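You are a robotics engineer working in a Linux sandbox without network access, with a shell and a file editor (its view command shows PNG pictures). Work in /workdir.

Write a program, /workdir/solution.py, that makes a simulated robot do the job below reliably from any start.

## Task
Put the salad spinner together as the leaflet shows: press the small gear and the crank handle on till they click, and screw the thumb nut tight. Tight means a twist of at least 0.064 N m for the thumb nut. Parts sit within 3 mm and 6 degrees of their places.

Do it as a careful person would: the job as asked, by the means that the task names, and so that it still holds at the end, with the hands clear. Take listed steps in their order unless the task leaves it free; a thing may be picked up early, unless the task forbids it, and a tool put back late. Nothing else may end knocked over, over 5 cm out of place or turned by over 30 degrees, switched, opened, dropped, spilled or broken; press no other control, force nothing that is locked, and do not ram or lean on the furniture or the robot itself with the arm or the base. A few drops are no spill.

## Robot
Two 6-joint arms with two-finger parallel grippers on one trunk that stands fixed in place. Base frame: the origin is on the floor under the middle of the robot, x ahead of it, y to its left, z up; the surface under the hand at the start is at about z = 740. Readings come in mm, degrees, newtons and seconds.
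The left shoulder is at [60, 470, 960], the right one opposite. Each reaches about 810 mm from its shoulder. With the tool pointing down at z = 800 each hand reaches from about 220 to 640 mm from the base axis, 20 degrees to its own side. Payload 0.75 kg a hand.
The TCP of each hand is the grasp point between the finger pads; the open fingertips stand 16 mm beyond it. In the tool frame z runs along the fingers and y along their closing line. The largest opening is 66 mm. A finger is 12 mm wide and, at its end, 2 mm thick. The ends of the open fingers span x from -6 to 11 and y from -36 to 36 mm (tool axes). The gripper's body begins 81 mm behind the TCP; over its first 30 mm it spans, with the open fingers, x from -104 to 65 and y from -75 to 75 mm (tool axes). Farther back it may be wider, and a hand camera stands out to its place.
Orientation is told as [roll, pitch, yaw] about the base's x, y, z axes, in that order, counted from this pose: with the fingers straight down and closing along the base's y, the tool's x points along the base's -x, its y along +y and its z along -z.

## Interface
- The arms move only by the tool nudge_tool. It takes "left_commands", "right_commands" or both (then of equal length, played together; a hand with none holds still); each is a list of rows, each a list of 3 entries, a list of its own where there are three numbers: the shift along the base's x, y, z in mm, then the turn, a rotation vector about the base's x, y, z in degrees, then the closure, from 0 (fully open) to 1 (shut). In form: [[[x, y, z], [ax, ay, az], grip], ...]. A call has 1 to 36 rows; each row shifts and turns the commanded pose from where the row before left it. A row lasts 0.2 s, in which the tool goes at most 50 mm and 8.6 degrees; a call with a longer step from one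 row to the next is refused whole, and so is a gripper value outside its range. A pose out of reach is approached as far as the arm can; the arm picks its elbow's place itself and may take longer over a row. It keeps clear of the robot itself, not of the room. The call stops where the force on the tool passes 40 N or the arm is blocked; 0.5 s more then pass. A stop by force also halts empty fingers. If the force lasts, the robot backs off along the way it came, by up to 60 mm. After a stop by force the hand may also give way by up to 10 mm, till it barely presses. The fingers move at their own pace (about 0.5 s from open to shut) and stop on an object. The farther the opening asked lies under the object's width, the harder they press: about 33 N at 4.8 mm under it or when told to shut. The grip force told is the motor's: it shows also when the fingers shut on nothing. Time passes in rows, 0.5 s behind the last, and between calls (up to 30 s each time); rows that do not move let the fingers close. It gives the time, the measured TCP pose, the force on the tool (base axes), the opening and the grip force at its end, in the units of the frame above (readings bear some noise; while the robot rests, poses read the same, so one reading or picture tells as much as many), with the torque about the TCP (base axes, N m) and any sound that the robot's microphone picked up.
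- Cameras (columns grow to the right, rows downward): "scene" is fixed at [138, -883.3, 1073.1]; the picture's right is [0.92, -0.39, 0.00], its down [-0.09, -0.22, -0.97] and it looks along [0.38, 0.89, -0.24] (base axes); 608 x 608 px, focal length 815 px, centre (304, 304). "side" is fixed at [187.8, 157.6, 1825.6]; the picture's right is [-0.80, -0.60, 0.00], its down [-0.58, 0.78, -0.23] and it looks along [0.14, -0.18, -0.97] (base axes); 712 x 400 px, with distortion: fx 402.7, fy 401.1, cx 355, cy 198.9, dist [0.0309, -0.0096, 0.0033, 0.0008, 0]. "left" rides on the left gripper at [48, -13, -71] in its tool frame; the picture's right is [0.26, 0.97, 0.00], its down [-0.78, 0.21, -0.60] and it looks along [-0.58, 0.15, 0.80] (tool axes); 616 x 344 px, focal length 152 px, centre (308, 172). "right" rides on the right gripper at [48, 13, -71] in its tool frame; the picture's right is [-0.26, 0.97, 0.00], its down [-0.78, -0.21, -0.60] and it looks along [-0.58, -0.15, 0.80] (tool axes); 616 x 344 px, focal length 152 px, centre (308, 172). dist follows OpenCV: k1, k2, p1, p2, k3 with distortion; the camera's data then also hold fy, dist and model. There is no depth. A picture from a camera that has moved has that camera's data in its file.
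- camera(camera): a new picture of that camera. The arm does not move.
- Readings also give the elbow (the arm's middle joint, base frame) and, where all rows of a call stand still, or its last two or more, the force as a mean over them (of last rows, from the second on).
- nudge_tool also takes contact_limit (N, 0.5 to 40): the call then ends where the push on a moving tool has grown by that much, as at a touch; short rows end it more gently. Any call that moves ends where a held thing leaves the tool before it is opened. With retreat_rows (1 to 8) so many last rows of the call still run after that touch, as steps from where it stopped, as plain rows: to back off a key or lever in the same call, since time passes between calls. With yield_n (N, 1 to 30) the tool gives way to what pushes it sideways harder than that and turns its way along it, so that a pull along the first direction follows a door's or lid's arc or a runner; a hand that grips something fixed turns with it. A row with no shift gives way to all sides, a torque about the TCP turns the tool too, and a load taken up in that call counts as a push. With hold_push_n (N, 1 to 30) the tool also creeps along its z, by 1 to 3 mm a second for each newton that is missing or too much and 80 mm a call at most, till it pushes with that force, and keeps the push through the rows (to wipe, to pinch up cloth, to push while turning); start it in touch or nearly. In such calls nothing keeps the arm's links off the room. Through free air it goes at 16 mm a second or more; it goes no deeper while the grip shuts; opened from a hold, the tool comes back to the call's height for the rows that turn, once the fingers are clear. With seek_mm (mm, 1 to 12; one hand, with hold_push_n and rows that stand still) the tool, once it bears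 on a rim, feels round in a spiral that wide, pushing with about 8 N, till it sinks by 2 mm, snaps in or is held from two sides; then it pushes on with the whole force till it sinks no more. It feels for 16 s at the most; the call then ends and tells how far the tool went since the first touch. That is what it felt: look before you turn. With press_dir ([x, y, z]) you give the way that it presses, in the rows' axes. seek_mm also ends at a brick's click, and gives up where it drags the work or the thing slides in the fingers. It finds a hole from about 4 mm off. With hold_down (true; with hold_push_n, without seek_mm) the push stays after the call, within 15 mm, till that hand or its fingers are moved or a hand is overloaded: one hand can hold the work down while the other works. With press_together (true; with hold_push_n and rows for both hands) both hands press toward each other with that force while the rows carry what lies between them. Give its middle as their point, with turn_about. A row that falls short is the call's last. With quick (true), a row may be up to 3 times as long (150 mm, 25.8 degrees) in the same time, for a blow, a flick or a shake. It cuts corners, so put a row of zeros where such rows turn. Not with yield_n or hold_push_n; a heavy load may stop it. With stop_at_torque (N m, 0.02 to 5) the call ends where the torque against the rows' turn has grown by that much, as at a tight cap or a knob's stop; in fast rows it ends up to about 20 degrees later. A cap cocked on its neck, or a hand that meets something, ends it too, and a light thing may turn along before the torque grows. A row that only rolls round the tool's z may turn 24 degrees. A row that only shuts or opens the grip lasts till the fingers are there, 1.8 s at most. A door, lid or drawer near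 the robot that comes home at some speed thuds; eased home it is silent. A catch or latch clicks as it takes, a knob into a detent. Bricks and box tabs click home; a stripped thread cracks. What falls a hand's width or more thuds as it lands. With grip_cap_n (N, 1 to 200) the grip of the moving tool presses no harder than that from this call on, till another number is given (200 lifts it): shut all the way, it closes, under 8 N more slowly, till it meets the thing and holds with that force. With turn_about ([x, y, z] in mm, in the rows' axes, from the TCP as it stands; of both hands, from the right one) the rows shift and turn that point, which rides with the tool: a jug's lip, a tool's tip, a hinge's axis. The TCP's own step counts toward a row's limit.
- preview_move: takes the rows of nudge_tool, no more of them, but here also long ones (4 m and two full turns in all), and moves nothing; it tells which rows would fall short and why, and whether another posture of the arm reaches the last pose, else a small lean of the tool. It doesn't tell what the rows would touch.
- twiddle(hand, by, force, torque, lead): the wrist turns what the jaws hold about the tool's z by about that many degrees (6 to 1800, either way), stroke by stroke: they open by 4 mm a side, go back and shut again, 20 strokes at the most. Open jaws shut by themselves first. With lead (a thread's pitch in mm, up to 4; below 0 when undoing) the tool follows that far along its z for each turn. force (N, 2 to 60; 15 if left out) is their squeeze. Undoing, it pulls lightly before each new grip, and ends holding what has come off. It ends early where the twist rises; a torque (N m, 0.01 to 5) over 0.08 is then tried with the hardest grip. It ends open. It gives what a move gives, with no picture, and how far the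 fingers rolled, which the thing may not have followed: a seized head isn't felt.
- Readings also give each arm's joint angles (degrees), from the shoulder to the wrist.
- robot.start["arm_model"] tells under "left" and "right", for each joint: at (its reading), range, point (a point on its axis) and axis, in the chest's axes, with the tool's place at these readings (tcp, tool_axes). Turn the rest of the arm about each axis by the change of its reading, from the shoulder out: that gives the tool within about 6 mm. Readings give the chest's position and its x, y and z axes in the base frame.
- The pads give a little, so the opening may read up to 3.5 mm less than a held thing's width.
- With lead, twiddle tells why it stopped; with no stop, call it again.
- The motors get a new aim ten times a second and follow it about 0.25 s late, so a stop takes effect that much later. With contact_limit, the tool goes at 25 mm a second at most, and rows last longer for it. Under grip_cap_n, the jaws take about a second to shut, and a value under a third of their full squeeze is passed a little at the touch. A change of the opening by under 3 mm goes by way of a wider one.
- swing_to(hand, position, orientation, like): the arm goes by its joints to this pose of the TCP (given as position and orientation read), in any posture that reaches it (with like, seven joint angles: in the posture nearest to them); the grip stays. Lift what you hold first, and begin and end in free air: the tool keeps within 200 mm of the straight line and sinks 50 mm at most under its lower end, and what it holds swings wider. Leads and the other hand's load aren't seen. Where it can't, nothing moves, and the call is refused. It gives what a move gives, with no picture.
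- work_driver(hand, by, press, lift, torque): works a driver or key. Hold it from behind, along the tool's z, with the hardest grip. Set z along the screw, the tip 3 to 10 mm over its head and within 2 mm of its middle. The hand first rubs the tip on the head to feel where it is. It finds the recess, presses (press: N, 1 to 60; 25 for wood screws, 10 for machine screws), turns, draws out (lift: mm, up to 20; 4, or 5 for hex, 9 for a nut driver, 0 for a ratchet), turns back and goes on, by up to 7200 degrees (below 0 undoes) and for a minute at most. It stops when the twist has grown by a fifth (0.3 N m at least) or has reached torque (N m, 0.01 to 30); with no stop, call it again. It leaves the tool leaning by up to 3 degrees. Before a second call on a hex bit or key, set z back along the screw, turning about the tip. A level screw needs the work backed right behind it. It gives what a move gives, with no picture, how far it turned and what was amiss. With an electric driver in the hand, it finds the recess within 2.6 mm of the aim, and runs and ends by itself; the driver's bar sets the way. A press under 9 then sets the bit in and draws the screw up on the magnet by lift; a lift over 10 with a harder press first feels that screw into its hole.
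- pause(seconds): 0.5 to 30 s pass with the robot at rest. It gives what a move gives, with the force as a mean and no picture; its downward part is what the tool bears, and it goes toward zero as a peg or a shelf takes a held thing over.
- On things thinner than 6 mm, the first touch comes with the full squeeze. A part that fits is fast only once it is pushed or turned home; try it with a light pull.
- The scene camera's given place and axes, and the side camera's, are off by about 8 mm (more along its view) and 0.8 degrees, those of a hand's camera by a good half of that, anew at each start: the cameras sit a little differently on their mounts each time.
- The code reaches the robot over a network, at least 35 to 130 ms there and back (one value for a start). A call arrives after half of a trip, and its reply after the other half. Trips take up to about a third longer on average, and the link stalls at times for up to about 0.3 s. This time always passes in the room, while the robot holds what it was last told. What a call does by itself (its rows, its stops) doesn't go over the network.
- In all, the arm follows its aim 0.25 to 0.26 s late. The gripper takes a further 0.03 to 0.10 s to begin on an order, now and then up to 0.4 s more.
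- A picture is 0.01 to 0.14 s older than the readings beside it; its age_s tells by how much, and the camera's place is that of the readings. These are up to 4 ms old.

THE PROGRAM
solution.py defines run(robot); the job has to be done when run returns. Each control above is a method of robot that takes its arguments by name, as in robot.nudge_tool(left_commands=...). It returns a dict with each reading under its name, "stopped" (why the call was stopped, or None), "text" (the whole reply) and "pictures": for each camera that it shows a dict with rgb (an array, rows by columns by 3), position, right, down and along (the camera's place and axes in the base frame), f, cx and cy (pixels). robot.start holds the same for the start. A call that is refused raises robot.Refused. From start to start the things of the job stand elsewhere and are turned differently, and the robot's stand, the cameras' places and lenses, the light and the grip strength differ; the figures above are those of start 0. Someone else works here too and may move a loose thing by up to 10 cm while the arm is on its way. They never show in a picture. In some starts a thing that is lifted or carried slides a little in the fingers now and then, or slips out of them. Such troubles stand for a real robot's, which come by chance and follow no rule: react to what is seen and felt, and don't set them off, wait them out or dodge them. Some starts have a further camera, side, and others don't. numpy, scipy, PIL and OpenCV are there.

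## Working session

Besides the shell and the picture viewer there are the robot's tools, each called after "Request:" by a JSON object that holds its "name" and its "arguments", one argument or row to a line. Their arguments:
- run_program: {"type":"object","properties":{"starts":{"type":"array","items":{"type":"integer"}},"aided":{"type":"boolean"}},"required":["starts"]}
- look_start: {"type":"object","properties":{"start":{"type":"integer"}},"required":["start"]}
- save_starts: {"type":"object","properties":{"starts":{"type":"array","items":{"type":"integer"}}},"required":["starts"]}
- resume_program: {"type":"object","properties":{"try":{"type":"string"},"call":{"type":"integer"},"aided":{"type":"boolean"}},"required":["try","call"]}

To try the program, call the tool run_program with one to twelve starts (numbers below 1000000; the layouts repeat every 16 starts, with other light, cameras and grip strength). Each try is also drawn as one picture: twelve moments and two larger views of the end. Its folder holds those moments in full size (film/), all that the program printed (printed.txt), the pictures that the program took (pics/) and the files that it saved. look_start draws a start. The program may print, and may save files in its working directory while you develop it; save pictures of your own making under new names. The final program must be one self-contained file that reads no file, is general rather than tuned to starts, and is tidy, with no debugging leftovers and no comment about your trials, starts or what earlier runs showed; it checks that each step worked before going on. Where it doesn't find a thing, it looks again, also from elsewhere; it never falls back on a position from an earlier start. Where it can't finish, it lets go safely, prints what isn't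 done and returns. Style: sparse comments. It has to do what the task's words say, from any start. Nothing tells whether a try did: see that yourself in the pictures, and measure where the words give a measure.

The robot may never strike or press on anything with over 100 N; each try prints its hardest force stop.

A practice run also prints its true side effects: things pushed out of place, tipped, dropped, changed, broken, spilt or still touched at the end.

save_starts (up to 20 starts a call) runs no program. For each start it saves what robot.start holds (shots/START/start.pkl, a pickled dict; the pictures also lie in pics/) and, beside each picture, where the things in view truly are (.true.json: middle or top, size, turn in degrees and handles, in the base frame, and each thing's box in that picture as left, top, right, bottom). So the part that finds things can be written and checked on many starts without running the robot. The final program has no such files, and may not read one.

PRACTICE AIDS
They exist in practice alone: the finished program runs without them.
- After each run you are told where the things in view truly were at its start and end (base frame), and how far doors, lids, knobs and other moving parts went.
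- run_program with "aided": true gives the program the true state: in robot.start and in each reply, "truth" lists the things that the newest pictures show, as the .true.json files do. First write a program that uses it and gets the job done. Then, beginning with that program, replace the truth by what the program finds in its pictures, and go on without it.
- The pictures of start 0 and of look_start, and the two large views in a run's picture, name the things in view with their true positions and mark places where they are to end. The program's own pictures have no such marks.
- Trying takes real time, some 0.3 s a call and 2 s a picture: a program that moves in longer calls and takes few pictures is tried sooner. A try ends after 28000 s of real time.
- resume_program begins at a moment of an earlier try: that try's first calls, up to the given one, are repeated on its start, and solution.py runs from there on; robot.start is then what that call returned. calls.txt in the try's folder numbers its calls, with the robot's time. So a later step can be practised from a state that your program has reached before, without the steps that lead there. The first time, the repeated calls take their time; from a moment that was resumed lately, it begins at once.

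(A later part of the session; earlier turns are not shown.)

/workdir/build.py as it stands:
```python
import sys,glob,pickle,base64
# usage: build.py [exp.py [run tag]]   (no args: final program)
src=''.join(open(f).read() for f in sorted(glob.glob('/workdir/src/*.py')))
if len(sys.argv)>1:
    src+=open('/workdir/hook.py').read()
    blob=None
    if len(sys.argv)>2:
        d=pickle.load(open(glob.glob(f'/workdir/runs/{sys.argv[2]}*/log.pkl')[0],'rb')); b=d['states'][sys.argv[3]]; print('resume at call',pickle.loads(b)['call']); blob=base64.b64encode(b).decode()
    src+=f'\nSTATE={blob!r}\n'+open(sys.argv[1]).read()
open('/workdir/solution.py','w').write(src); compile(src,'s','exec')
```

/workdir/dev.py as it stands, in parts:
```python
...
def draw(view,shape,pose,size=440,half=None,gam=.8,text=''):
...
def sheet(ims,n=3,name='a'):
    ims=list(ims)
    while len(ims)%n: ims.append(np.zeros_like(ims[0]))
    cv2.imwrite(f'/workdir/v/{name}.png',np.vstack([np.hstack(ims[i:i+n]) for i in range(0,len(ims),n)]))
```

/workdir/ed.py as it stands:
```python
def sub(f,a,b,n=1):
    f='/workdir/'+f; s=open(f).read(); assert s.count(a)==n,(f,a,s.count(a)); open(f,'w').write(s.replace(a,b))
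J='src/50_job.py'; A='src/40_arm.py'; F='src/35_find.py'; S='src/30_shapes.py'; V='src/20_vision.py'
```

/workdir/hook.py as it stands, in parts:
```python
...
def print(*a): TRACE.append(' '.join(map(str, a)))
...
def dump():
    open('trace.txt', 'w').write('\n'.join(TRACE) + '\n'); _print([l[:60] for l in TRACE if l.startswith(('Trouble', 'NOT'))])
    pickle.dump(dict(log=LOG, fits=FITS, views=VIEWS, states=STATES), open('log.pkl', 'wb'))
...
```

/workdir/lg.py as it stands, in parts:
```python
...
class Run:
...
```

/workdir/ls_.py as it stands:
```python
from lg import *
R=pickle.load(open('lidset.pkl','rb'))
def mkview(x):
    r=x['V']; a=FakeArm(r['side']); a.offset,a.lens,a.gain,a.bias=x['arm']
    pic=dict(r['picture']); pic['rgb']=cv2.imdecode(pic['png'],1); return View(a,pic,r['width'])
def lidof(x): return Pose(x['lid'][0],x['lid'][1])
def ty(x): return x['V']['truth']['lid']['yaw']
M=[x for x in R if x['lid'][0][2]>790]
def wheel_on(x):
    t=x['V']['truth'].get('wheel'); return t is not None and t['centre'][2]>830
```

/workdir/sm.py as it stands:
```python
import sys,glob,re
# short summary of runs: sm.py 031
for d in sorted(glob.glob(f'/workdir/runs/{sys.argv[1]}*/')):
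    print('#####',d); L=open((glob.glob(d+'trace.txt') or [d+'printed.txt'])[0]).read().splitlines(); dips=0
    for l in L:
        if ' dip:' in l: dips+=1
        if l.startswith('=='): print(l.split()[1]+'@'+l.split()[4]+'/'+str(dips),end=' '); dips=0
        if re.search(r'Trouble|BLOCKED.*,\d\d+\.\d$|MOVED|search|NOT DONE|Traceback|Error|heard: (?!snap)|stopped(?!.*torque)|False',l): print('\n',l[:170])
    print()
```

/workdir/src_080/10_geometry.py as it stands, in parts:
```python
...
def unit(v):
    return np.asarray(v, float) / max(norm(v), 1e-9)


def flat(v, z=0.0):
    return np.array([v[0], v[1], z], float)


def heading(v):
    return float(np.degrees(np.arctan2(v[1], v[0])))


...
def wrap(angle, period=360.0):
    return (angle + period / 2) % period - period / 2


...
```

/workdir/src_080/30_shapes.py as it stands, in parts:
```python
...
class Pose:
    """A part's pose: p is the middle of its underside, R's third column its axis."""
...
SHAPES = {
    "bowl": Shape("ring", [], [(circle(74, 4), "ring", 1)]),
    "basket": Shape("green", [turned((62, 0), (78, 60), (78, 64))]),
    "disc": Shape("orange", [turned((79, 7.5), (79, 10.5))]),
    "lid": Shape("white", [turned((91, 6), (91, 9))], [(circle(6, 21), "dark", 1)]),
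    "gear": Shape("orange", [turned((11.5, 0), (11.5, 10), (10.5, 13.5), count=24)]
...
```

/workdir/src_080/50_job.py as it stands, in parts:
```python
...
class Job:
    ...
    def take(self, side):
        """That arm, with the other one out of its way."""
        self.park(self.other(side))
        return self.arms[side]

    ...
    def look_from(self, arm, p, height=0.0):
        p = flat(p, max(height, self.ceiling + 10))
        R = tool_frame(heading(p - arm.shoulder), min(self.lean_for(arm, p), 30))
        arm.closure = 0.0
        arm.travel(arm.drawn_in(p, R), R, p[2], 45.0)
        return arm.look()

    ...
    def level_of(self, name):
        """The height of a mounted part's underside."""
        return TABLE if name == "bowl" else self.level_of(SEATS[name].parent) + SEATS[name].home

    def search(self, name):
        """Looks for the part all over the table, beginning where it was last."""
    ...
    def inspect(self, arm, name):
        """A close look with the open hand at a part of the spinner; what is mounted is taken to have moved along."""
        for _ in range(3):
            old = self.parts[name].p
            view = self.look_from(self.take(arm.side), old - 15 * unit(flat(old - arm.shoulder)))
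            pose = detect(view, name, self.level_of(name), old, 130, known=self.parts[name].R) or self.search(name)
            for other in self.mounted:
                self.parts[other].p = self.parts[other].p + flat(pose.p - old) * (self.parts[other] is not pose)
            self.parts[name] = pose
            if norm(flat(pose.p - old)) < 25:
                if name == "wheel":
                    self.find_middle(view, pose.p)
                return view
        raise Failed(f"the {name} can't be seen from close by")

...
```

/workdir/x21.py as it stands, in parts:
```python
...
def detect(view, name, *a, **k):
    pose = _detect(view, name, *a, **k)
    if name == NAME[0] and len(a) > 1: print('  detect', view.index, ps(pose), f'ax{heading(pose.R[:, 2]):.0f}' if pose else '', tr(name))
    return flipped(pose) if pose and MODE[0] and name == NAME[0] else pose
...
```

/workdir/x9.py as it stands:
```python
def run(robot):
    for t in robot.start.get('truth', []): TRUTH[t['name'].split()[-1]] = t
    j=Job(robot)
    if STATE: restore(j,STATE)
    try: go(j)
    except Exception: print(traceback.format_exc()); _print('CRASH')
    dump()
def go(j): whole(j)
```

View /workdir/runs/081_start250/film.png

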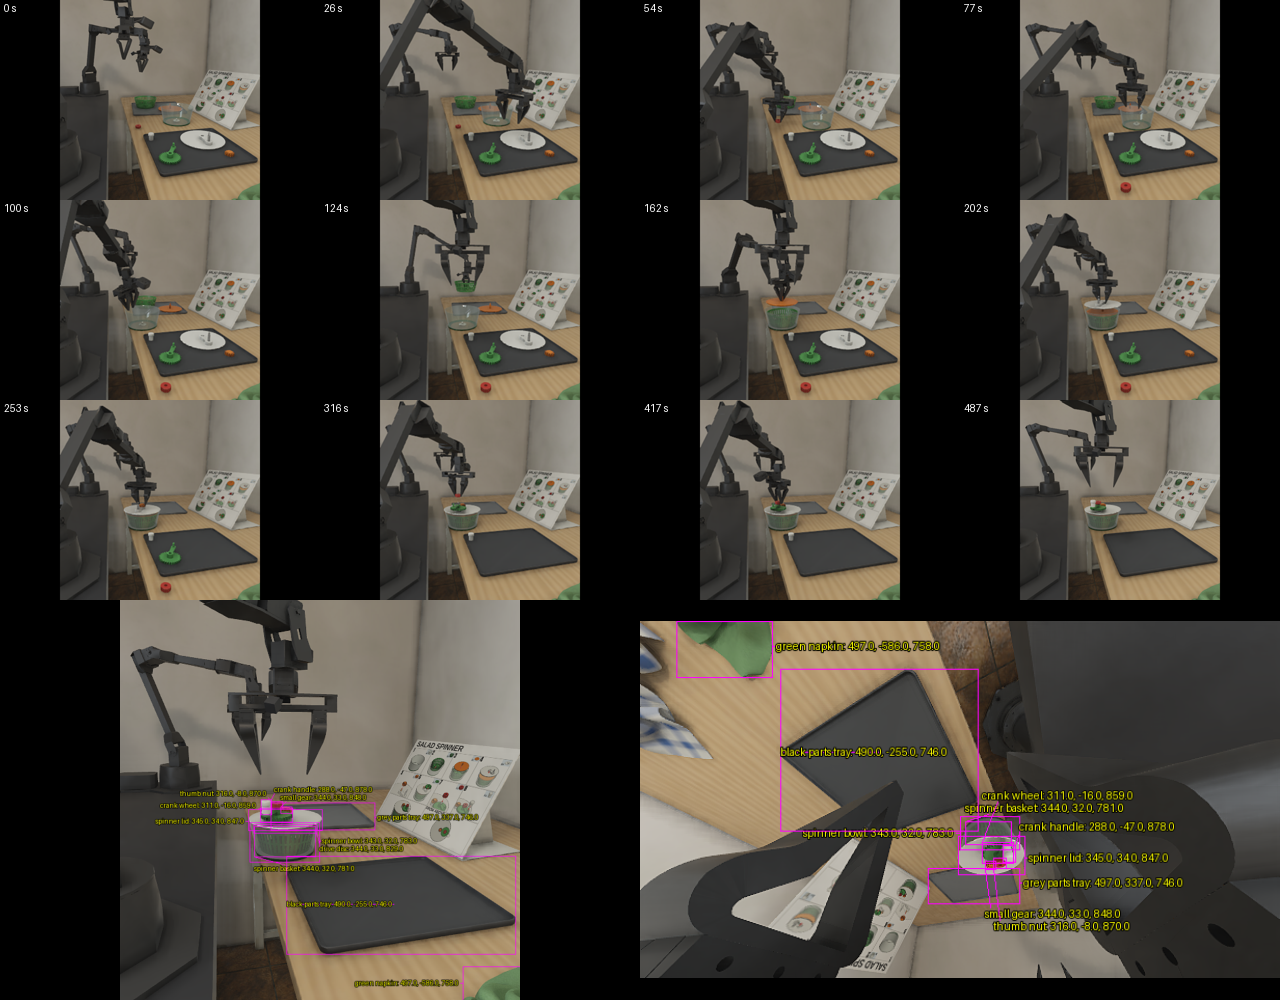

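```bash
cd /workdir && python3 build.py x9.py && ls runs/081_start252/pics | wc -l && head -c 600 runs/081_start252/calls.txt
```

```text
156
1 0.1 s camera
2 2.3 s nudge_tool
3 2.4 s camera
4 4.3 s nudge_tool
5 4.4 s camera
6 4.8 s camera
7 6.2 s nudge_tool
8 6.2 s camera
9 8.2 s nudge_tool
10 8.3 s camera
11 15.2 s nudge_tool
12 17.2 s nudge_tool
13 17.2 s camera
14 19.1 s nudge_tool
15 19.2 s camera
16 20.2 s nudge_tool
17 23.4 s nudge_tool
18 25.6 s nudge_tool
19 25.7 s camera
20 27.7 s nudge_tool
21 27.8 s camera
22 32.2 s nudge_tool
23 32.3 s camera
24 34.3 s nudge_tool
25 35.3 s nudge_tool
26 35.4 s camera
27 37.1 s nudge_tool
28 38.0 s nudge_tool
29 38.8 s nudge_tool
30 39.6 s nudge_tool
31 40.8 s nudge_tool
32 42.2 s nudge_
```

Request:
{"name": "run_program", "arguments": {
  "starts": [250,252,258,259,260,261,264,265,266,267,268,269],
  "aided": true
}}

```text
start 250: the program ran to its end; ended at 475 s after 392 calls; force stops 0; side effects: none; picture: runs/082_start250/film.png
truly, at the start (base frame, mm): spinner bowl middle [533.0, 48.0, 783.0], turned -77.0 degrees; spinner basket middle [426.0, 393.0, 776.0], turned -94.0 degrees; drive disc middle [571.0, 276.0, 766.0], turned -94.0 degrees; spinner lid middle [552.0, -210.0, 771.0], turned -90.0 degrees; crank wheel middle [381.0, -310.0, 762.0], turned 57.0 degrees; small gear middle [589.0, -342.0, 751.0], turned 129.0 degrees; thumb nut middle [316.0, 2.0, 747.0], turned 106.0 degrees; crank handle middle [347.0, -154.0, 759.0], turned -48.0 degrees; grey parts tray middle [497.0, 337.0, 746.0], turned -94.0 degrees; black parts tray middle [490.0, -255.0, 746.0], turned -90.0 degrees
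truly, at the end (base frame, mm): spinner bowl middle [362.0, 43.0, 783.0], turned -78.0 degrees; spinner basket middle [363.0, 43.0, 781.0], turned -137.0 degrees; drive disc middle [362.0, 42.0, 829.0], turned -131.0 degrees; spinner lid middle [361.0, 41.0, 847.0], turned -123.0 degrees; crank wheel middle [327.0, -9.0, 859.0], turned -128.0 degrees; small gear middle [362.0, 42.0, 848.0], turned 173.0 degrees; thumb nut middle [333.0, -1.0, 870.0], turned 102.0 degrees; crank handle middle [304.0, -39.0, 878.0], turned -15.0 degrees; grey parts tray middle [497.0, 337.0, 746.0], turned -94.0 degrees; black parts tray middle [490.0, -255.0, 746.0], turned -90.0 degrees; green napkin middle [497.0, -586.0, 758.0]
[]

start 252: the program ran to its end; ended at 451 s after 388 calls; force stops 0; side effects: none; picture: runs/082_start252/film.png
truly, at the start (base frame, mm): spinner bowl middle [576.0, -24.0, 783.0], turned 76.0 degrees; spinner basket middle [411.0, 311.0, 776.0], turned -84.0 degrees; drive disc middle [575.0, 224.0, 766.0], turned -84.0 degrees; spinner lid middle [572.0, -279.0, 772.0], turned 64.0 degrees; crank wheel middle [395.0, -374.0, 762.0], turned -90.0 degrees; small gear middle [349.0, 4.0, 747.0], turned -31.0 degrees; thumb nut middle [298.0, -390.0, 747.0], turned 70.0 degrees; crank handle middle [297.0, -229.0, 755.0], turned -166.0 degrees; black parts tray middle [490.0, -305.0, 746.0], turned -90.0 degrees; grey parts tray middle [491.0, 270.0, 746.0], turned -84.0 degrees
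truly, at the end (base frame, mm): spinner bowl middle [365.0, 5.0, 783.0], turned 78.0 degrees; spinner basket middle [365.0, 5.0, 781.0], turned -112.0 degrees; drive disc middle [366.0, 5.0, 829.0], turned -113.0 degrees; spinner lid middle [367.0, 4.0, 847.0], turned -132.0 degrees; crank wheel middle [327.0, -41.0, 859.0], turned -127.0 degrees; small gear middle [366.0, 5.0, 848.0], turned -31.0 degrees; thumb nut middle [333.0, -34.0, 870.0], turned 107.0 degrees; crank handle middle [304.0, -72.0, 878.0], turned -134.0 degrees; black parts tray middle [490.0, -305.0, 746.0], turned -90.0 degrees; grey parts tray middle [491.0, 270.0, 746.0], turned -84.0 degrees; green napkin middle [498.0, -636.0, 758.0]
[]

start 258: the program ran to its end; ended at 495 s after 419 calls; force stops 0; side effects: none; picture: runs/082_start258/film.png
truly, at the start (base frame, mm): spinner bowl middle [555.0, 84.0, 783.0], turned -99.0 degrees; spinner basket middle [423.0, 420.0, 776.0], turned -88.0 degrees; drive disc middle [580.0, 321.0, 766.0], turned -88.0 degrees; spinner lid middle [552.0, -160.0, 771.0], turned -90.0 degrees; crank wheel middle [388.0, -316.0, 762.0], turned -17.0 degrees; small gear middle [364.0, 28.0, 747.0], turned -134.0 degrees; thumb nut middle [291.0, -64.0, 747.0], turned 3.0 degrees; crank handle middle [290.0, -222.0, 755.0], turned -102.0 degrees; black parts tray middle [490.0, -205.0, 746.0], turned -90.0 degrees; grey parts tray middle [500.0, 373.0, 746.0], turned -88.0 degrees
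truly, at the end (base frame, mm): spinner bowl middle [355.0, 26.0, 783.0], turned -101.0 degrees; spinner basket middle [355.0, 26.0, 781.0], turned -140.0 degrees; drive disc middle [355.0, 26.0, 829.0], turned -80.0 degrees; spinner lid middle [354.0, 25.0, 847.0], turned -132.0 degrees; crank wheel middle [314.0, -20.0, 859.0], turned -134.0 degrees; small gear middle [355.0, 26.0, 848.0], turned -134.0 degrees; thumb nut middle [320.0, -13.0, 870.0], turned 44.0 degrees; crank handle middle [287.0, -47.0, 878.0], turned -88.0 degrees; grey parts tray middle [500.0, 373.0, 746.0], turned -88.0 degrees; black parts tray middle [490.0, -205.0, 746.0], turned -90.0 degrees; green napkin middle [498.0, -536.0, 758.0]
[]

start 259: the program ran to its end; ended at 431 s after 363 calls; force stops 0; side effects: none; picture: runs/082_start259/film.png
truly, at the start (base frame, mm): spinner bowl middle [445.0, 73.0, 783.0], turned -105.0 degrees; spinner basket middle [426.0, 444.0, 776.0], turned -98.0 degrees; drive disc middle [562.0, 318.0, 766.0], turned -98.0 degrees; spinner lid middle [552.0, -160.0, 771.0], turned -90.0 degrees; crank wheel middle [377.0, -290.0, 762.0], turned 84.0 degrees; small gear middle [423.0, -117.0, 751.0], turned 126.0 degrees; thumb nut middle [516.0, -333.0, 751.0], turned -117.0 degrees; crank handle middle [560.0, -287.0, 759.0], turned 79.0 degrees; black parts tray middle [490.0, -205.0, 746.0], turned -90.0 degrees; grey parts tray middle [493.0, 384.0, 746.0], turned -98.0 degrees; green napkin middle [497.0, -536.0, 758.0]
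truly, at the end (base frame, mm): spinner bowl middle [356.0, 33.0, 783.0], turned -107.0 degrees; spinner basket middle [356.0, 33.0, 781.0], turned -152.0 degrees; drive disc middle [355.0, 34.0, 829.0], turned -133.0 degrees; spinner lid middle [356.0, 35.0, 847.0], turned -123.0 degrees; crank wheel middle [323.0, -16.0, 859.0], turned -120.0 degrees; small gear middle [355.0, 34.0, 848.0], turned 37.0 degrees; thumb nut middle [328.0, -8.0, 870.0], turned -146.0 degrees; crank handle middle [304.0, -50.0, 878.0], turned 120.0 degrees; grey parts tray middle [493.0, 384.0, 746.0], turned -98.0 degrees; black parts tray middle [490.0, -205.0, 746.0], turned -90.0 degrees; green napkin middle [497.0, -536.0, 758.0]
[]

start 260: the program ran to its end; ended at 440 s after 376 calls; force stops 0; side effects: none; picture: runs/082_start260/film.png
truly, at the start (base frame, mm): spinner bowl middle [420.0, -29.0, 783.0], turned 83.0 degrees; spinner basket middle [429.0, 288.0, 776.0], turned -89.0 degrees; drive disc middle [584.0, 187.0, 766.0], turned -89.0 degrees; spinner lid middle [552.0, -310.0, 771.0], turned -90.0 degrees; crank wheel middle [372.0, -429.0, 762.0], turned 149.0 degrees; small gear middle [306.0, -170.0, 747.0], turned -55.0 degrees; thumb nut middle [422.0, -301.0, 751.0], turned -22.0 degrees; crank handle middle [334.0, -263.0, 759.0], turned -91.0 degrees; black parts tray middle [490.0, -355.0, 746.0], turned -90.0 degrees; grey parts tray middle [505.0, 240.0, 746.0], turned -89.0 degrees
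truly, at the end (base frame, mm): spinner bowl middle [361.0, -6.0, 783.0], turned 86.0 degrees; spinner basket middle [362.0, -7.0, 781.0], turned -119.0 degrees; drive disc middle [362.0, -6.0, 829.0], turned -113.0 degrees; spinner lid middle [362.0, -6.0, 847.0], turned -128.0 degrees; crank wheel middle [325.0, -54.0, 859.0], turned -125.0 degrees; small gear middle [362.0, -6.0, 848.0], turned -28.0 degrees; thumb nut middle [330.0, -46.0, 870.0], turned 6.0 degrees; crank handle middle [303.0, -85.0, 878.0], turned -119.0 degrees; black parts tray middle [490.0, -355.0, 746.0], turned -90.0 degrees; grey parts tray middle [505.0, 240.0, 746.0], turned -89.0 degrees
[]

start 261: the program ran to its end; ended at 472 s after 403 calls; force stops 0; side effects: none; picture: runs/082_start261/film.png
truly, at the start (base frame, mm): spinner bowl middle [515.0, -15.0, 783.0], turned -90.0 degrees; spinner basket middle [440.0, 305.0, 776.0], turned -93.0 degrees; drive disc middle [586.0, 192.0, 766.0], turned -93.0 degrees; spinner lid middle [552.0, -260.0, 771.0], turned -90.0 degrees; crank wheel middle [382.0, -359.0, 762.0], turned -7.0 degrees; small gear middle [365.0, 42.0, 747.0], turned 97.0 degrees; thumb nut middle [377.0, -127.0, 747.0], turned 94.0 degrees; crank handle middle [333.0, -274.0, 759.0], turned 179.0 degrees; black parts tray middle [490.0, -305.0, 746.0], turned -90.0 degrees; grey parts tray middle [511.0, 251.0, 746.0], turned -93.0 degrees
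truly, at the end (base frame, mm): spinner bowl middle [353.0, 6.0, 783.0], turned -86.0 degrees; spinner basket middle [353.0, 6.0, 781.0], turned -129.0 degrees; drive disc middle [352.0, 6.0, 829.0], turned -59.0 degrees; spinner lid middle [352.0, 6.0, 847.0], turned -130.0 degrees; crank wheel middle [313.0, -40.0, 859.0], turned -132.0 degrees; small gear middle [352.0, 6.0, 848.0], turned 132.0 degrees; thumb nut middle [319.0, -33.0, 870.0], turned 83.0 degrees; crank handle middle [288.0, -69.0, 878.0], turned 154.0 degrees; black parts tray middle [490.0, -305.0, 746.0], turned -90.0 degrees; grey parts tray middle [511.0, 251.0, 746.0], turned -93.0 degrees; green napkin middle [497.0, -636.0, 758.0]
[]

start 264: the program ran to its end; ended at 460 s after 377 calls; force stops 0; side effects: none; picture: runs/082_start264/film.png
truly, at the start (base frame, mm): spinner bowl middle [522.0, -18.0, 783.0], turned -84.0 degrees; spinner basket middle [434.0, 330.0, 776.0], turned -91.0 degrees; drive disc middle [585.0, 223.0, 766.0], turned -91.0 degrees; spinner lid middle [540.0, -243.0, 771.0], turned -86.0 degrees; crank wheel middle [370.0, -371.0, 762.0], turned -131.0 degrees; small gear middle [370.0, 37.0, 747.0], turned 30.0 degrees; thumb nut middle [547.0, -378.0, 751.0], turned -62.0 degrees; crank handle middle [477.0, -377.0, 759.0], turned -174.0 degrees; black parts tray middle [481.0, -291.0, 746.0], turned -86.0 degrees; grey parts tray middle [508.0, 279.0, 746.0], turned -91.0 degrees
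truly, at the end (base frame, mm): spinner bowl middle [382.0, -2.0, 783.0], turned -83.0 degrees; spinner basket middle [382.0, -3.0, 781.0], turned -124.0 degrees; drive disc middle [382.0, -3.0, 829.0], turned -116.0 degrees; spinner lid middle [382.0, -4.0, 847.0], turned -129.0 degrees; crank wheel middle [345.0, -51.0, 859.0], turned -125.0 degrees; small gear middle [382.0, -3.0, 848.0], turned 61.0 degrees; thumb nut middle [350.0, -43.0, 870.0], turned -22.0 degrees; crank handle middle [322.0, -82.0, 878.0], turned -131.0 degrees; black parts tray middle [481.0, -291.0, 746.0], turned -86.0 degrees; grey parts tray middle [508.0, 279.0, 746.0], turned -91.0 degrees; green napkin middle [497.0, -636.0, 758.0]
[]

start 265: the program ran to its end; ended at 489 s after 417 calls; force stops 0; side effects: none; picture: runs/082_start265/film.png
truly, at the start (base frame, mm): spinner bowl middle [465.0, 35.0, 783.0], turned -90.0 degrees; spinner basket middle [377.0, 353.0, 776.0], turned -93.0 degrees; drive disc middle [525.0, 240.0, 766.0], turned -93.0 degrees; spinner lid middle [516.0, -257.0, 771.0], turned 138.0 degrees; crank wheel middle [313.0, -335.0, 762.0], turned 134.0 degrees; small gear middle [505.0, -88.0, 747.0], turned -100.0 degrees; thumb nut middle [286.0, 12.0, 747.0], turned 60.0 degrees; crank handle middle [286.0, -138.0, 759.0], turned 164.0 degrees; black parts tray middle [440.0, -255.0, 746.0], turned -90.0 degrees; grey parts tray middle [450.0, 299.0, 746.0], turned -93.0 degrees
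truly, at the end (base frame, mm): spinner bowl middle [362.0, -6.0, 783.0], turned -96.0 degrees; spinner basket middle [362.0, -6.0, 781.0], turned -137.0 degrees; drive disc middle [362.0, -6.0, 829.0], turned -93.0 degrees; spinner lid middle [363.0, -6.0, 847.0], turned -133.0 degrees; crank wheel middle [322.0, -49.0, 859.0], turned -139.0 degrees; small gear middle [362.0, -6.0, 848.0], turned -131.0 degrees; thumb nut middle [329.0, -43.0, 870.0], turned 91.0 degrees; crank handle middle [293.0, -74.0, 878.0], turned 169.0 degrees; black parts tray middle [440.0, -255.0, 746.0], turned -90.0 degrees; grey parts tray middle [450.0, 299.0, 746.0], turned -93.0 degrees; green napkin middle [447.0, -586.0, 758.0]
[]

start 266: the program ran to its end; ended at 498 s after 393 calls; force stops 0; side effects: none; picture: runs/082_start266/film.png
truly, at the start (base frame, mm): spinner bowl middle [533.0, 48.0, 783.0], turned -77.0 degrees; spinner basket middle [426.0, 393.0, 776.0], turned -94.0 degrees; drive disc middle [571.0, 276.0, 766.0], turned -94.0 degrees; spinner lid middle [552.0, -210.0, 771.0], turned -90.0 degrees; crank wheel middle [381.0, -310.0, 762.0], turned 57.0 degrees; small gear middle [589.0, -342.0, 751.0], turned 129.0 degrees; thumb nut middle [316.0, 2.0, 747.0], turned 106.0 degrees; crank handle middle [347.0, -154.0, 759.0], turned -48.0 degrees; black parts tray middle [490.0, -255.0, 746.0], turned -90.0 degrees
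truly, at the end (base frame, mm): spinner bowl middle [363.0, 43.0, 783.0], turned -78.0 degrees; spinner basket middle [364.0, 42.0, 781.0], turned -135.0 degrees; drive disc middle [364.0, 42.0, 829.0], turned -128.0 degrees; spinner lid middle [365.0, 43.0, 847.0], turned -123.0 degrees; crank wheel middle [332.0, -7.0, 859.0], turned -127.0 degrees; small gear middle [364.0, 42.0, 848.0], turned -126.0 degrees; thumb nut middle [337.0, 0.0, 870.0], turned 82.0 degrees; crank handle middle [309.0, -38.0, 878.0], turned -25.0 degrees; grey parts tray middle [497.0, 337.0, 746.0], turned -94.0 degrees; black parts tray middle [490.0, -255.0, 746.0], turned -90.0 degrees; green napkin middle [497.0, -586.0, 758.0]
[]

start 267: the program ran to its end; ended at 461 s after 398 calls; force stops 0; side effects: none; picture: runs/082_start267/film.png
truly, at the start (base frame, mm): spinner bowl middle [343.0, -57.0, 783.0], turned -102.0 degrees; spinner basket middle [352.0, 271.0, 776.0], turned -88.0 degrees; drive disc middle [509.0, 172.0, 766.0], turned -88.0 degrees; spinner lid middle [501.0, -305.0, 771.0], turned -93.0 degrees; crank wheel middle [324.0, -265.0, 762.0], turned -66.0 degrees; small gear middle [552.0, 4.0, 747.0], turned 43.0 degrees; thumb nut middle [491.0, -523.0, 747.0], turned 169.0 degrees; crank handle middle [523.0, -93.0, 755.0], turned -150.0 degrees; black parts tray middle [436.0, -347.0, 746.0], turned -93.0 degrees; grey parts tray middle [429.0, 224.0, 746.0], turned -88.0 degrees
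truly, at the end (base frame, mm): spinner bowl middle [353.0, -22.0, 783.0], turned -100.0 degrees; spinner basket middle [353.0, -22.0, 781.0], turned -113.0 degrees; drive disc middle [354.0, -22.0, 829.0], turned -114.0 degrees; spinner lid middle [353.0, -21.0, 847.0], turned -131.0 degrees; crank wheel middle [313.0, -66.0, 859.0], turned -138.0 degrees; small gear middle [354.0, -22.0, 848.0], turned -7.0 degrees; thumb nut middle [320.0, -60.0, 870.0], turned 136.0 degrees; crank handle middle [285.0, -92.0, 878.0], turned -130.0 degrees; black parts tray middle [436.0, -347.0, 746.0], turned -93.0 degrees; grey parts tray middle [429.0, 224.0, 746.0], turned -88.0 degrees; green napkin middle [447.0, -686.0, 758.0]
[]

start 268: the program ran to its end; ended at 473 s after 388 calls; force stops 0; side effects: none; picture: runs/082_start268/film.png
truly, at the start (base frame, mm): spinner bowl middle [576.0, -24.0, 783.0], turned 75.0 degrees; spinner basket middle [411.0, 311.0, 776.0], turned -84.0 degrees; drive disc middle [575.0, 223.0, 766.0], turned -84.0 degrees; spinner lid middle [572.0, -279.0, 772.0], turned 64.0 degrees; crank wheel middle [395.0, -375.0, 762.0], turned -90.0 degrees; small gear middle [349.0, 4.0, 747.0], turned -31.0 degrees; thumb nut middle [298.0, -390.0, 747.0], turned 70.0 degrees; crank handle middle [297.0, -229.0, 755.0], turned -166.0 degrees; black parts tray middle [490.0, -305.0, 746.0], turned -90.0 degrees; grey parts tray middle [491.0, 269.0, 746.0], turned -84.0 degrees; green napkin middle [497.0, -636.0, 758.0]
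truly, at the end (base frame, mm): spinner bowl middle [370.0, 4.0, 783.0], turned 78.0 degrees; spinner basket middle [370.0, 4.0, 781.0], turned -114.0 degrees; drive disc middle [371.0, 4.0, 829.0], turned -109.0 degrees; spinner lid middle [370.0, 3.0, 847.0], turned -131.0 degrees; crank wheel middle [331.0, -43.0, 859.0], turned -129.0 degrees; small gear middle [371.0, 4.0, 848.0], turned -27.0 degrees; thumb nut middle [336.0, -35.0, 870.0], turned 109.0 degrees; crank handle middle [307.0, -73.0, 878.0], turned -133.0 degrees; black parts tray middle [490.0, -305.0, 746.0], turned -90.0 degrees; grey parts tray middle [491.0, 269.0, 746.0], turned -84.0 degrees; green napkin middle [497.0, -636.0, 758.0]
[]

start 269: the program ran to its end; ended at 486 s after 389 calls; force stops 0; side effects: none; picture: runs/082_start269/film.png
truly, at the start (base frame, mm): spinner bowl middle [514.0, 110.0, 783.0], turned 91.0 degrees; spinner basket middle [355.0, 461.0, 776.0], turned -89.0 degrees; drive disc middle [510.0, 360.0, 766.0], turned -89.0 degrees; spinner lid middle [502.0, -110.0, 771.0], turned -90.0 degrees; crank wheel middle [367.0, -273.0, 762.0], turned -96.0 degrees; small gear middle [300.0, -42.0, 751.0], turned -7.0 degrees; thumb nut middle [538.0, -237.0, 751.0], turned 136.0 degrees; crank handle middle [286.0, -175.0, 759.0], turned -105.0 degrees; black parts tray middle [440.0, -155.0, 746.0], turned -90.0 degrees; grey parts tray middle [431.0, 413.0, 746.0], turned -89.0 degrees; green napkin middle [447.0, -486.0, 758.0]; spinner leaflet middle [800.0, 183.0, 873.0], turned -96.0 degrees
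truly, at the end (base frame, mm): spinner bowl middle [351.0, 80.0, 783.0], turned 90.0 degrees; spinner basket middle [351.0, 80.0, 781.0], turned -140.0 degrees; drive disc middle [352.0, 79.0, 829.0], turned -130.0 degrees; spinner lid middle [351.0, 78.0, 847.0], turned -122.0 degrees; crank wheel middle [319.0, 27.0, 859.0], turned -126.0 degrees; small gear middle [352.0, 79.0, 848.0], turned -2.0 degrees; thumb nut middle [325.0, 35.0, 870.0], turned 169.0 degrees; crank handle middle [297.0, -4.0, 878.0], turned 145.0 degrees; grey parts tray middle [431.0, 413.0, 746.0], turned -89.0 degrees; black parts tray middle [440.0, -155.0, 746.0], turned -90.0 degrees; green napkin middle [447.0, -486.0, 758.0]
[]
```

```bash
cd /workdir && grep -h choose_spot runs/082_start250/trace.txt runs/080_start234/trace.txt; cat > t109.py <<'E'
import sys,glob,re,numpy as np,collections
D=collections.defaultdict(list)
for tag in sys.argv[1:]:
  for f in sorted(glob.glob(f'runs/{tag}*/trace.txt')):
    if '079_start247' in f: continue
    step=-1
    for l in open(f):
        if l.startswith('=='): step=int(l.split()[1]) if l.split()[1].isdigit() else step; continue
        m=re.match(r' \d+ (\w+): (.*)',l)
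        if not m: continue
        k,t=m.groups(); n=['survey','bowl','basket','disc','lid','turn','gear','wheel','nut','screw','crank','handle','x'][step+1]
        S=[float(x) for x in re.findall(r' s([01]\.\d\d)',t)]
        if k in('inspect','pick'): n=t.split()[0]
        for i,s in enumerate(S): D[(k,n,i)].append((s,f[5:17]))
        if k=='bowl_change': D[(k,n,0)].append((-float(t),f[5:17]))
for k,v in sorted(D.items()):
    v.sort(); s=[x[0] for x in v]; print(k,len(v),np.percentile(s,[0,2,10,50]).round(2),v[0][1])
E
python3 t109.py 074 075 079 080 082; python3 sm.py 082 | grep -v '^#' | cut -c1-200
```

```text
 25 choose_spot: 352.0,36.0,740.0
 25 choose_spot: 368.0,0.0,740.0
('bowl_change', 'basket', 0) 49 [-0.05 -0.01 -0.    0.  ] 075_start172
('bowl_change', 'disc', 0) 49 [ 0. -0. -0.  0.] 074_start161
('bowl_change', 'lid', 0) 49 [-0.01 -0.   -0.    0.  ] 074_start230
('find_nut', 'screw', 0) 146 [0.58 0.7  0.72 0.92] 080_start234
('inspect', 'basket', 0) 49 [0.89 0.91 0.92 0.96] 074_start161
('inspect', 'bowl', 0) 202 [0.96 0.96 0.98 1.  ] 074_start214
('inspect', 'disc', 0) 50 [0.94 0.95 0.96 0.99] 075_start170
('inspect', 'lid', 0) 98 [0.77 0.8  0.84 0.89] 074_start167
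('inspect', 'wheel', 0) 196 [0.54 0.59 0.65 0.73] 074_start167
('lid_under_handle', 'handle', 0) 150 [0.69 0.71 0.76 0.82] 074_start182
('measure', 'basket', 0) 148 [0.17 0.21 0.25 0.32] 080_start192
('measure', 'disc', 0) 147 [0.62 0.7  0.79 0.99] 074_start167
('measure', 'gear', 0) 126 [0.66 0.68 0.79 0.88] 075_start171
('measure', 'gear', 1) 126 [0.78 0.86 0.92 1.  ] 082_start269
('measure', 'handle', 0) 100 [0.37 0.57 0.69 0.84] 082_start259
('measure', 'handle', 1) 100 [0.42 0.53 0.62 0.76] 080_start233
('measure', 'lid', 0) 155 [0.65 0.69 0.73 0.79] 074_start182
('measure', 'nut', 0) 151 [0.65 0.74 0.78 0.89] 080_start194
('measure', 'nut', 1) 151 [0.72 0.74 0.76 0.81] 074_start161
('measure', 'wheel', 0) 153 [0.57 0.6  0.63 0.82] 080_start196
('measure', 'wheel', 1) 153 [0.84 0.85 0.89 1.  ] 082_start264
('pick', 'basket', 0) 51 [0.86 0.88 0.89 0.93] 082_start250
('pick', 'disc', 0) 49 [1. 1. 1. 1.] 074_start161
('pick', 'gear', 0) 82 [0.67 0.71 0.77 0.84] 080_start233
('pick', 'handle', 0) 55 [0.83 0.84 0.9  1.  ] 075_start175
('pick', 'lid', 0) 50 [0.83 0.86 0.88 0.91] 074_start167
('pick', 'nut', 0) 73 [0.68 0.7  0.8  0.88] 080_start192
('pick', 'wheel', 0) 49 [0.55 0.62 0.69 0.75] 074_start162
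('seated', 'basket', 0) 51 [0.89 0.9  0.92 0.95] 074_start166
('seated', 'disc', 0) 49 [0.87 0.97 0.99 1.  ] 074_start167
('seated', 'gear', 0) 49 [0.66 0.8  0.85 0.91] 074_start167
('seated', 'handle', 0) 48 [0.63 0.65 0.67 0.75] 075_start175
('seated', 'lid', 0) 50 [0.9  0.9  0.91 0.93] 074_start174
('seated', 'nut', 0) 49 [0.85 0.87 0.91 0.94] 080_start247
('seated', 'wheel', 0) 49 [0.7  0.72 0.73 0.75] 074_start162
0@21/0 1@70/0 2@111/1 3@145/1 4@189/1 5@189/0 6@220/1 7@256/1 8@290/1 9@352/0 10@352/0 11@390/1 
0@21/0 1@67/0 2@109/1 3@146/1 4@189/1 5@189/0 6@220/1 7@259/1 8@290/1 9@351/0 10@351/0 11@386/1 
0@21/0 1@92/0 2@133/1 3@169/1 4@210/1 5@210/0 6@241/1 7@282/1 8@317/1 9@380/0 10@380/0 11@417/1 
0@21/0 1@44/0 2@84/1 3@120/1 4@161/1 5@161/0 6@191/1 7@228/1 8@261/1 9@320/0 10@320/0 11@361/1 
0@21/0 1@66/0 2@106/1 3@141/1 4@186/1 5@186/0 6@213/1 7@249/1 8@281/1 9@339/0 10@339/0 11@374/1 
0@22/0 1@91/0 2@132/1 3@167/1 4@208/1 5@208/0 6@237/1 7@276/1 8@309/1 9@366/0 10@366/0 11@401/1 
0@21/0 1@66/0 2@107/1 3@141/1 4@186/1 5@186/0 6@217/1 7@254/1 8@285/1 9@344/0 10@344/0 11@375/1 
0@21/0 1@92/0 2@131/1 3@165/1 4@211/1 5@211/0 6@243/1 7@281/1 8@316/1 9@376/0 10@376/0 11@415/1 
0@21/0 1@71/0 2@111/1 3@146/1 4@191/1 5@191/0 6@221/1 7@256/1 8@288/1 9@350/0 10@350/0 11@391/1 
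0@21/0 1@41/0 2@87/1 3@124/1 4@169/1 5@169/0 6@224/1 7@262/1 8@299/1 9@361/0 10@361/0 11@396/1 
0@21/0 1@67/0 2@111/1 3@147/1 4@190/1 5@190/0 6@223/1 7@260/1 8@292/1 9@353/0 10@353/0 11@386/1 
0@21/0 1@69/0 2@107/1 3@144/1 4@186/1 5@186/0 6@219/1 7@253/1 8@288/1 9@347/0 10@347/0 11@387/1 
```

```bash
cd /workdir && ls runs/081_start252/pics/*.png | sed -n 40,62p | xargs -n1 basename | tr '\n' ' '; python3 - <<'E'
import glob,cv2,numpy as np
F=sorted(glob.glob('/workdir/runs/081_start252/pics/*.png'))[46:58]
ims=[]
for f in F:
    im=cv2.imread(f)[:300,100:520].copy(); cv2.putText(im,f[-14:],(3,14),0,.5,(0,255,255),1); ims.append(im)
cv2.imwrite('/workdir/v/a.png',np.vstack([np.hstack(ims[i:i+3]) for i in range(0,12,3)]))
E
```

```text
186_right.png 187_left.png 191_right.png 202_right.png 211_right.png 213_right.png 216_right.png 227_right.png 230_right.png 242_right.png 244_right.png 248_right.png 258_right.png 262_right.png 275_right.png 278_right.png 288_right.png 291_right.png 302_right.png 310_right.png 312_right.png 316_right.png 326_right.png 
```

View /workdir/v/a.png

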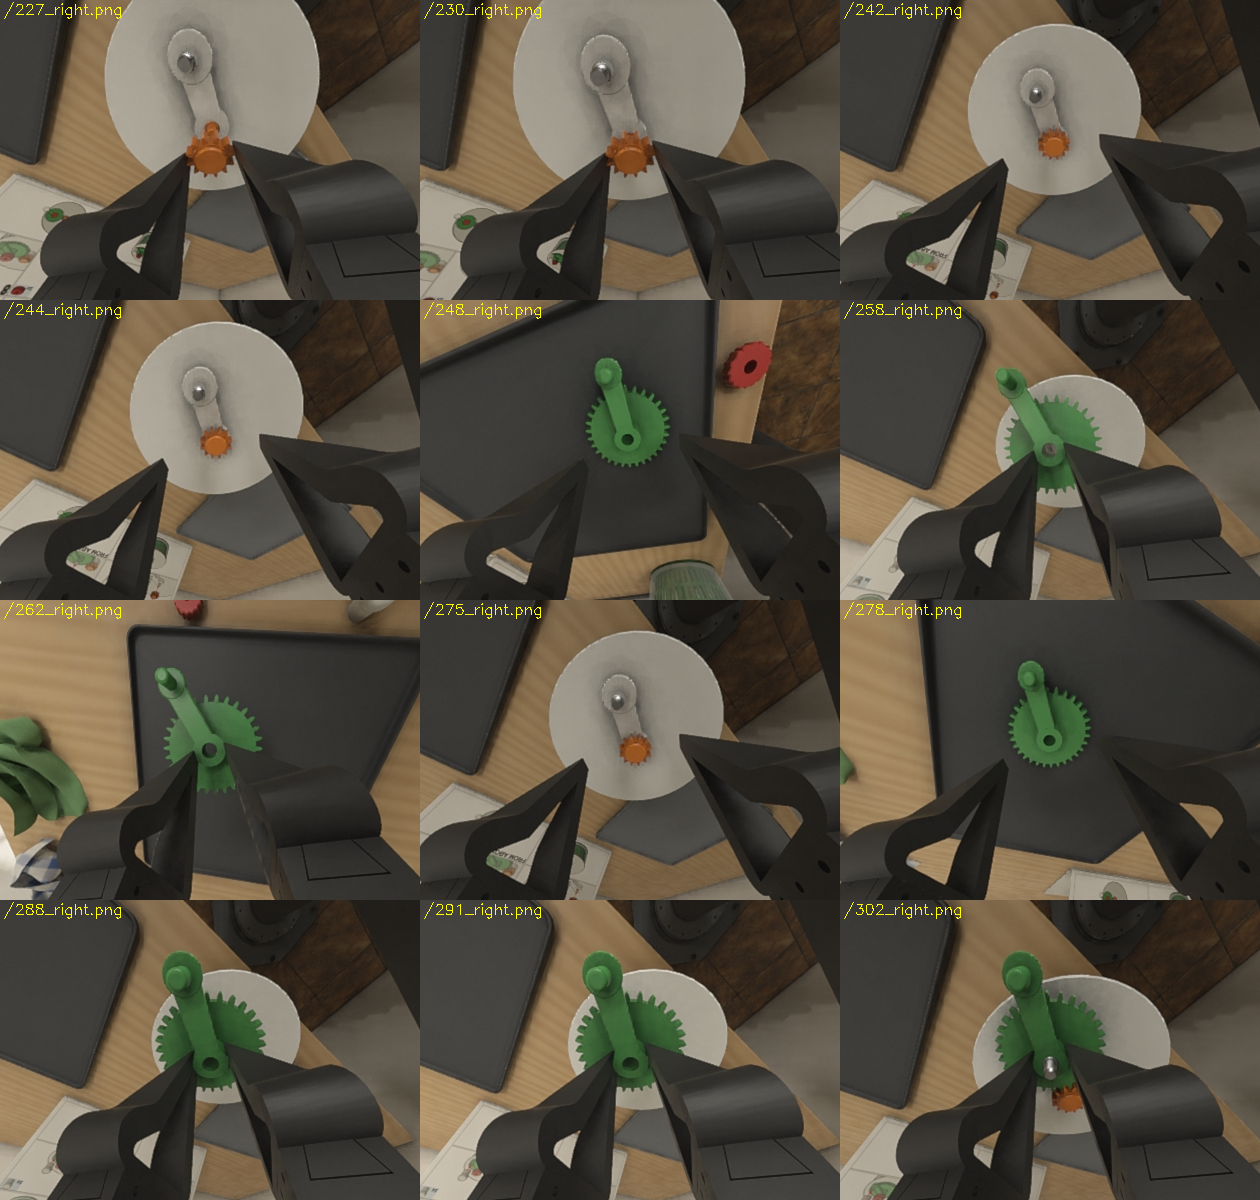

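```bash
cd /workdir && cat > t110.py <<'E'
from lg import *
out=[]
for d in sorted(glob.glob('runs/07[459]*/')+glob.glob('runs/08[02]*/')):
    tag=d.split('/')[1]; r=Run(tag); B={}
    for f in r.fits:
        if f['name']=='wheel' and f['result'][0][2]>830 and r.d['views'][f['view']]['width']>60 and r.d['views'][f['view']]['truth']['nut']['centre'][2]>850:
            if f['view'] not in B or f['result'][2]>B[f['view']]['result'][2]: B[f['view']]=f
    for i,f in B.items(): out.append((f['result'][2],tag,r.d['views'][i],f))
out.sort(key=lambda c:c[0]); pickle.dump(out,open('t110.pkl','wb'))
from ls_ import mkview
ims=[]
for s,tag,V,f in out[:12]:
    v=mkview(dict(V=V,arm=f['arm'])); p=Pose(*f['result'][:2]); ims.append(draw(v,SHAPES['wheel'],p,310,text=f"{tag[4:]} {s:.2f} dy {wrap(heading(p.R[:,0])-V['truth']['wheel']['yaw']):.0f}"))
sheet(ims,4)
E
python3 t110.py
```

```text
(no output)
```

View /workdir/v/a.png

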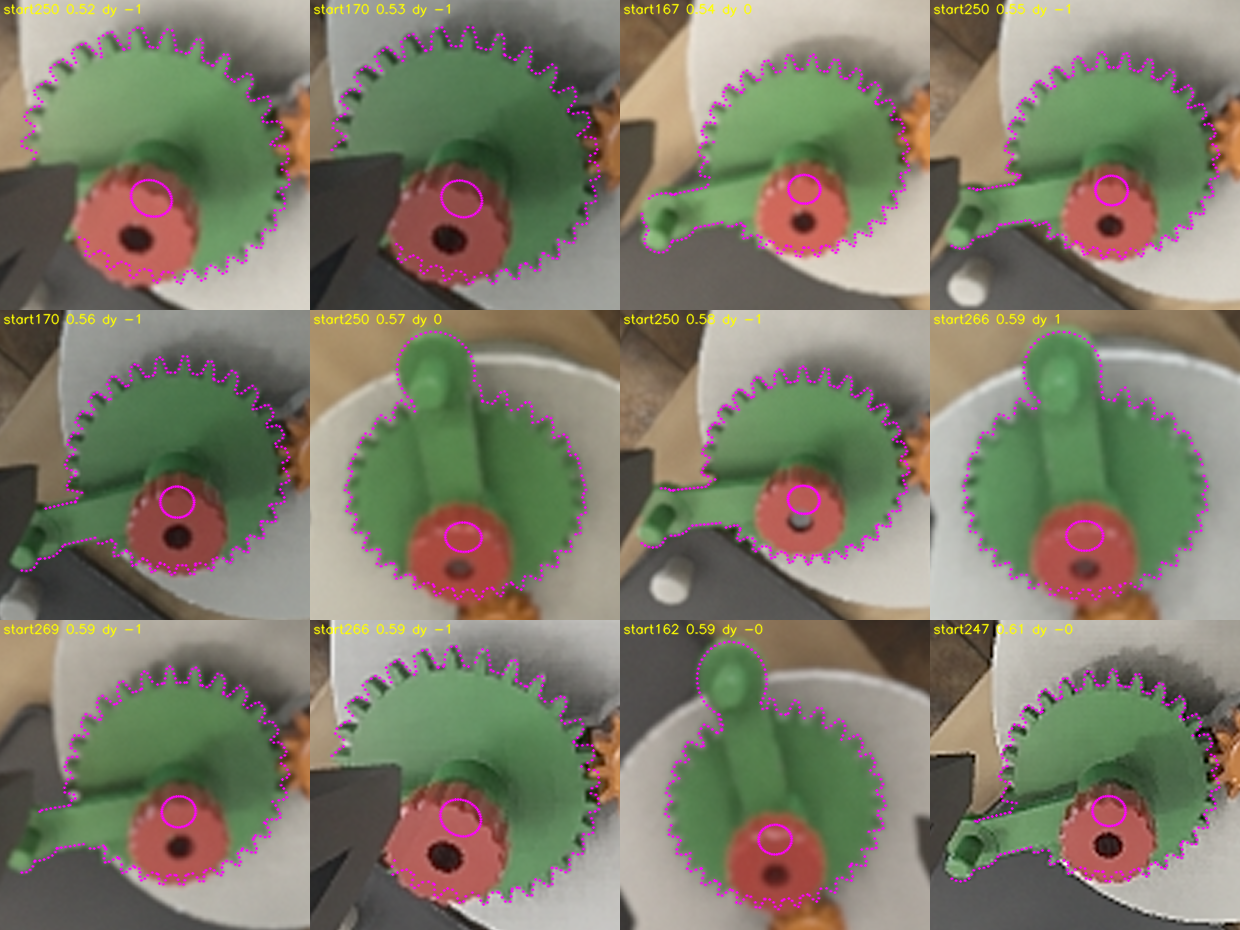

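```bash
cd /workdir && cat > e201.py <<'E'
from ed import *
sub(J,'''        for _ in range(3):
            old = self.parts[name].p
            view = self.look_from(self.take(arm.side), old - 15 * unit(flat(old - arm.shoulder)))
            pose = detect(view, name, self.level_of(name), old, 130, known=self.parts[name].R) or self.search(name)
''','''        least = 0.4 if name == "wheel" else 0.5  # the nut may hide some of it
        for _ in range(3):
            old, turn = self.parts[name].p, self.parts[name].R
            view = self.look_from(self.take(arm.side), old - 15 * unit(flat(old - arm.shoulder)))
            pose = detect(view, name, self.level_of(name), old, 130, known=turn, least=least) or self.search(name)
''')
E
python3 e201.py; cat x21.py
```

```text
def run(robot):
    for t in robot.start.get('truth', []): TRUTH[t['name'].split()[-1]] = t
    j=Job(robot)
    if STATE: restore(j,STATE)
    try: go(j)
    except Exception: print(traceback.format_exc()); _print('CRASH')
    dump()
NAME = ['gear']; MODE = [0]
after(Job, 'measure_held', lambda j, r, arm, v: f'{ps(r)} {tr(arm.holds)} {ori_s(arm)} w{arm.width}' if lies(j.parts[arm.holds]) else '')
after(Job, 'release', lambda j, r, arm: f'{ori_s(arm)} {tr(NAME[0])}')
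after(Job, 'righting_turn', lambda j, r, arm, p: f'{tilt_of(r):.0f}')
after(Arm, 'grip', lambda arm, r, w, **k: f'{w} -> {arm.width} tcp {v3(arm.pose[0])} {tr(NAME[0])}')
_detect = detect
def flipped(pose): 
    q = Pose(pose.at(0, 13.5), pose.R @ rot([0, 180, 0]), pose.support, pose.count); q.score = getattr(pose, 'score', 1); return q
def detect(view, name, *a, **k):
    pose = _detect(view, name, *a, **k)
    if name == NAME[0] and len(a) > 1: print('  detect', view.index, ps(pose), f'ax{heading(pose.R[:, 2]):.0f}' if pose else '', tr(name))
    return flipped(pose) if pose and MODE[0] and name == NAME[0] else pose
def flip(j):
    MODE[0] = 1
    try: j.search(NAME[0]); j.set_aside(NAME[0])
    finally: MODE[0] = 0
    j.parts[NAME[0]] = Pose(flat(j.parts[NAME[0]].p, 744))
    print('Trouble INJECT', NAME[0], tr(NAME[0]))
def fetch(j):
    name = NAME[0]; target = flat(j.spot, 880)
    arm, lean, needed = j.choose_arm(name, target)
    if needed > max(lean + 8, 20):
        j.set_aside(name)
        arm, lean, _ = j.choose_arm(name, target)
    j.pick(arm, name, lean)
    if lies(j.parts[name]): raise Failed('fallen over')
    j.put_aside(arm)
def go(j):
    whole(j, 0, 4)
    for name, n in (('gear', 1), ('gear', 1)):
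        NAME[0] = name
        for k in range(3):
            if TRUTH[name]['tilt'] < 150: j.attempt(lambda: flip(j), 2)
        mark(j, f'{name}{n}')
        ok = j.attempt(lambda: fetch(j), 6); print('Trouble RESULT', ok, tr(name))
    whole(j, 5, 6)
EDGE = [0]; _rt = Job.righting_turn
def rt(j, arm, p):
    Q = _rt(j, arm, p)
    if MODE[0] and EDGE[0]: Q = swing(Q[:, 2], unit(flat(Q[:, 2]))) @ Q
    return Q
Job.righting_turn = rt
```

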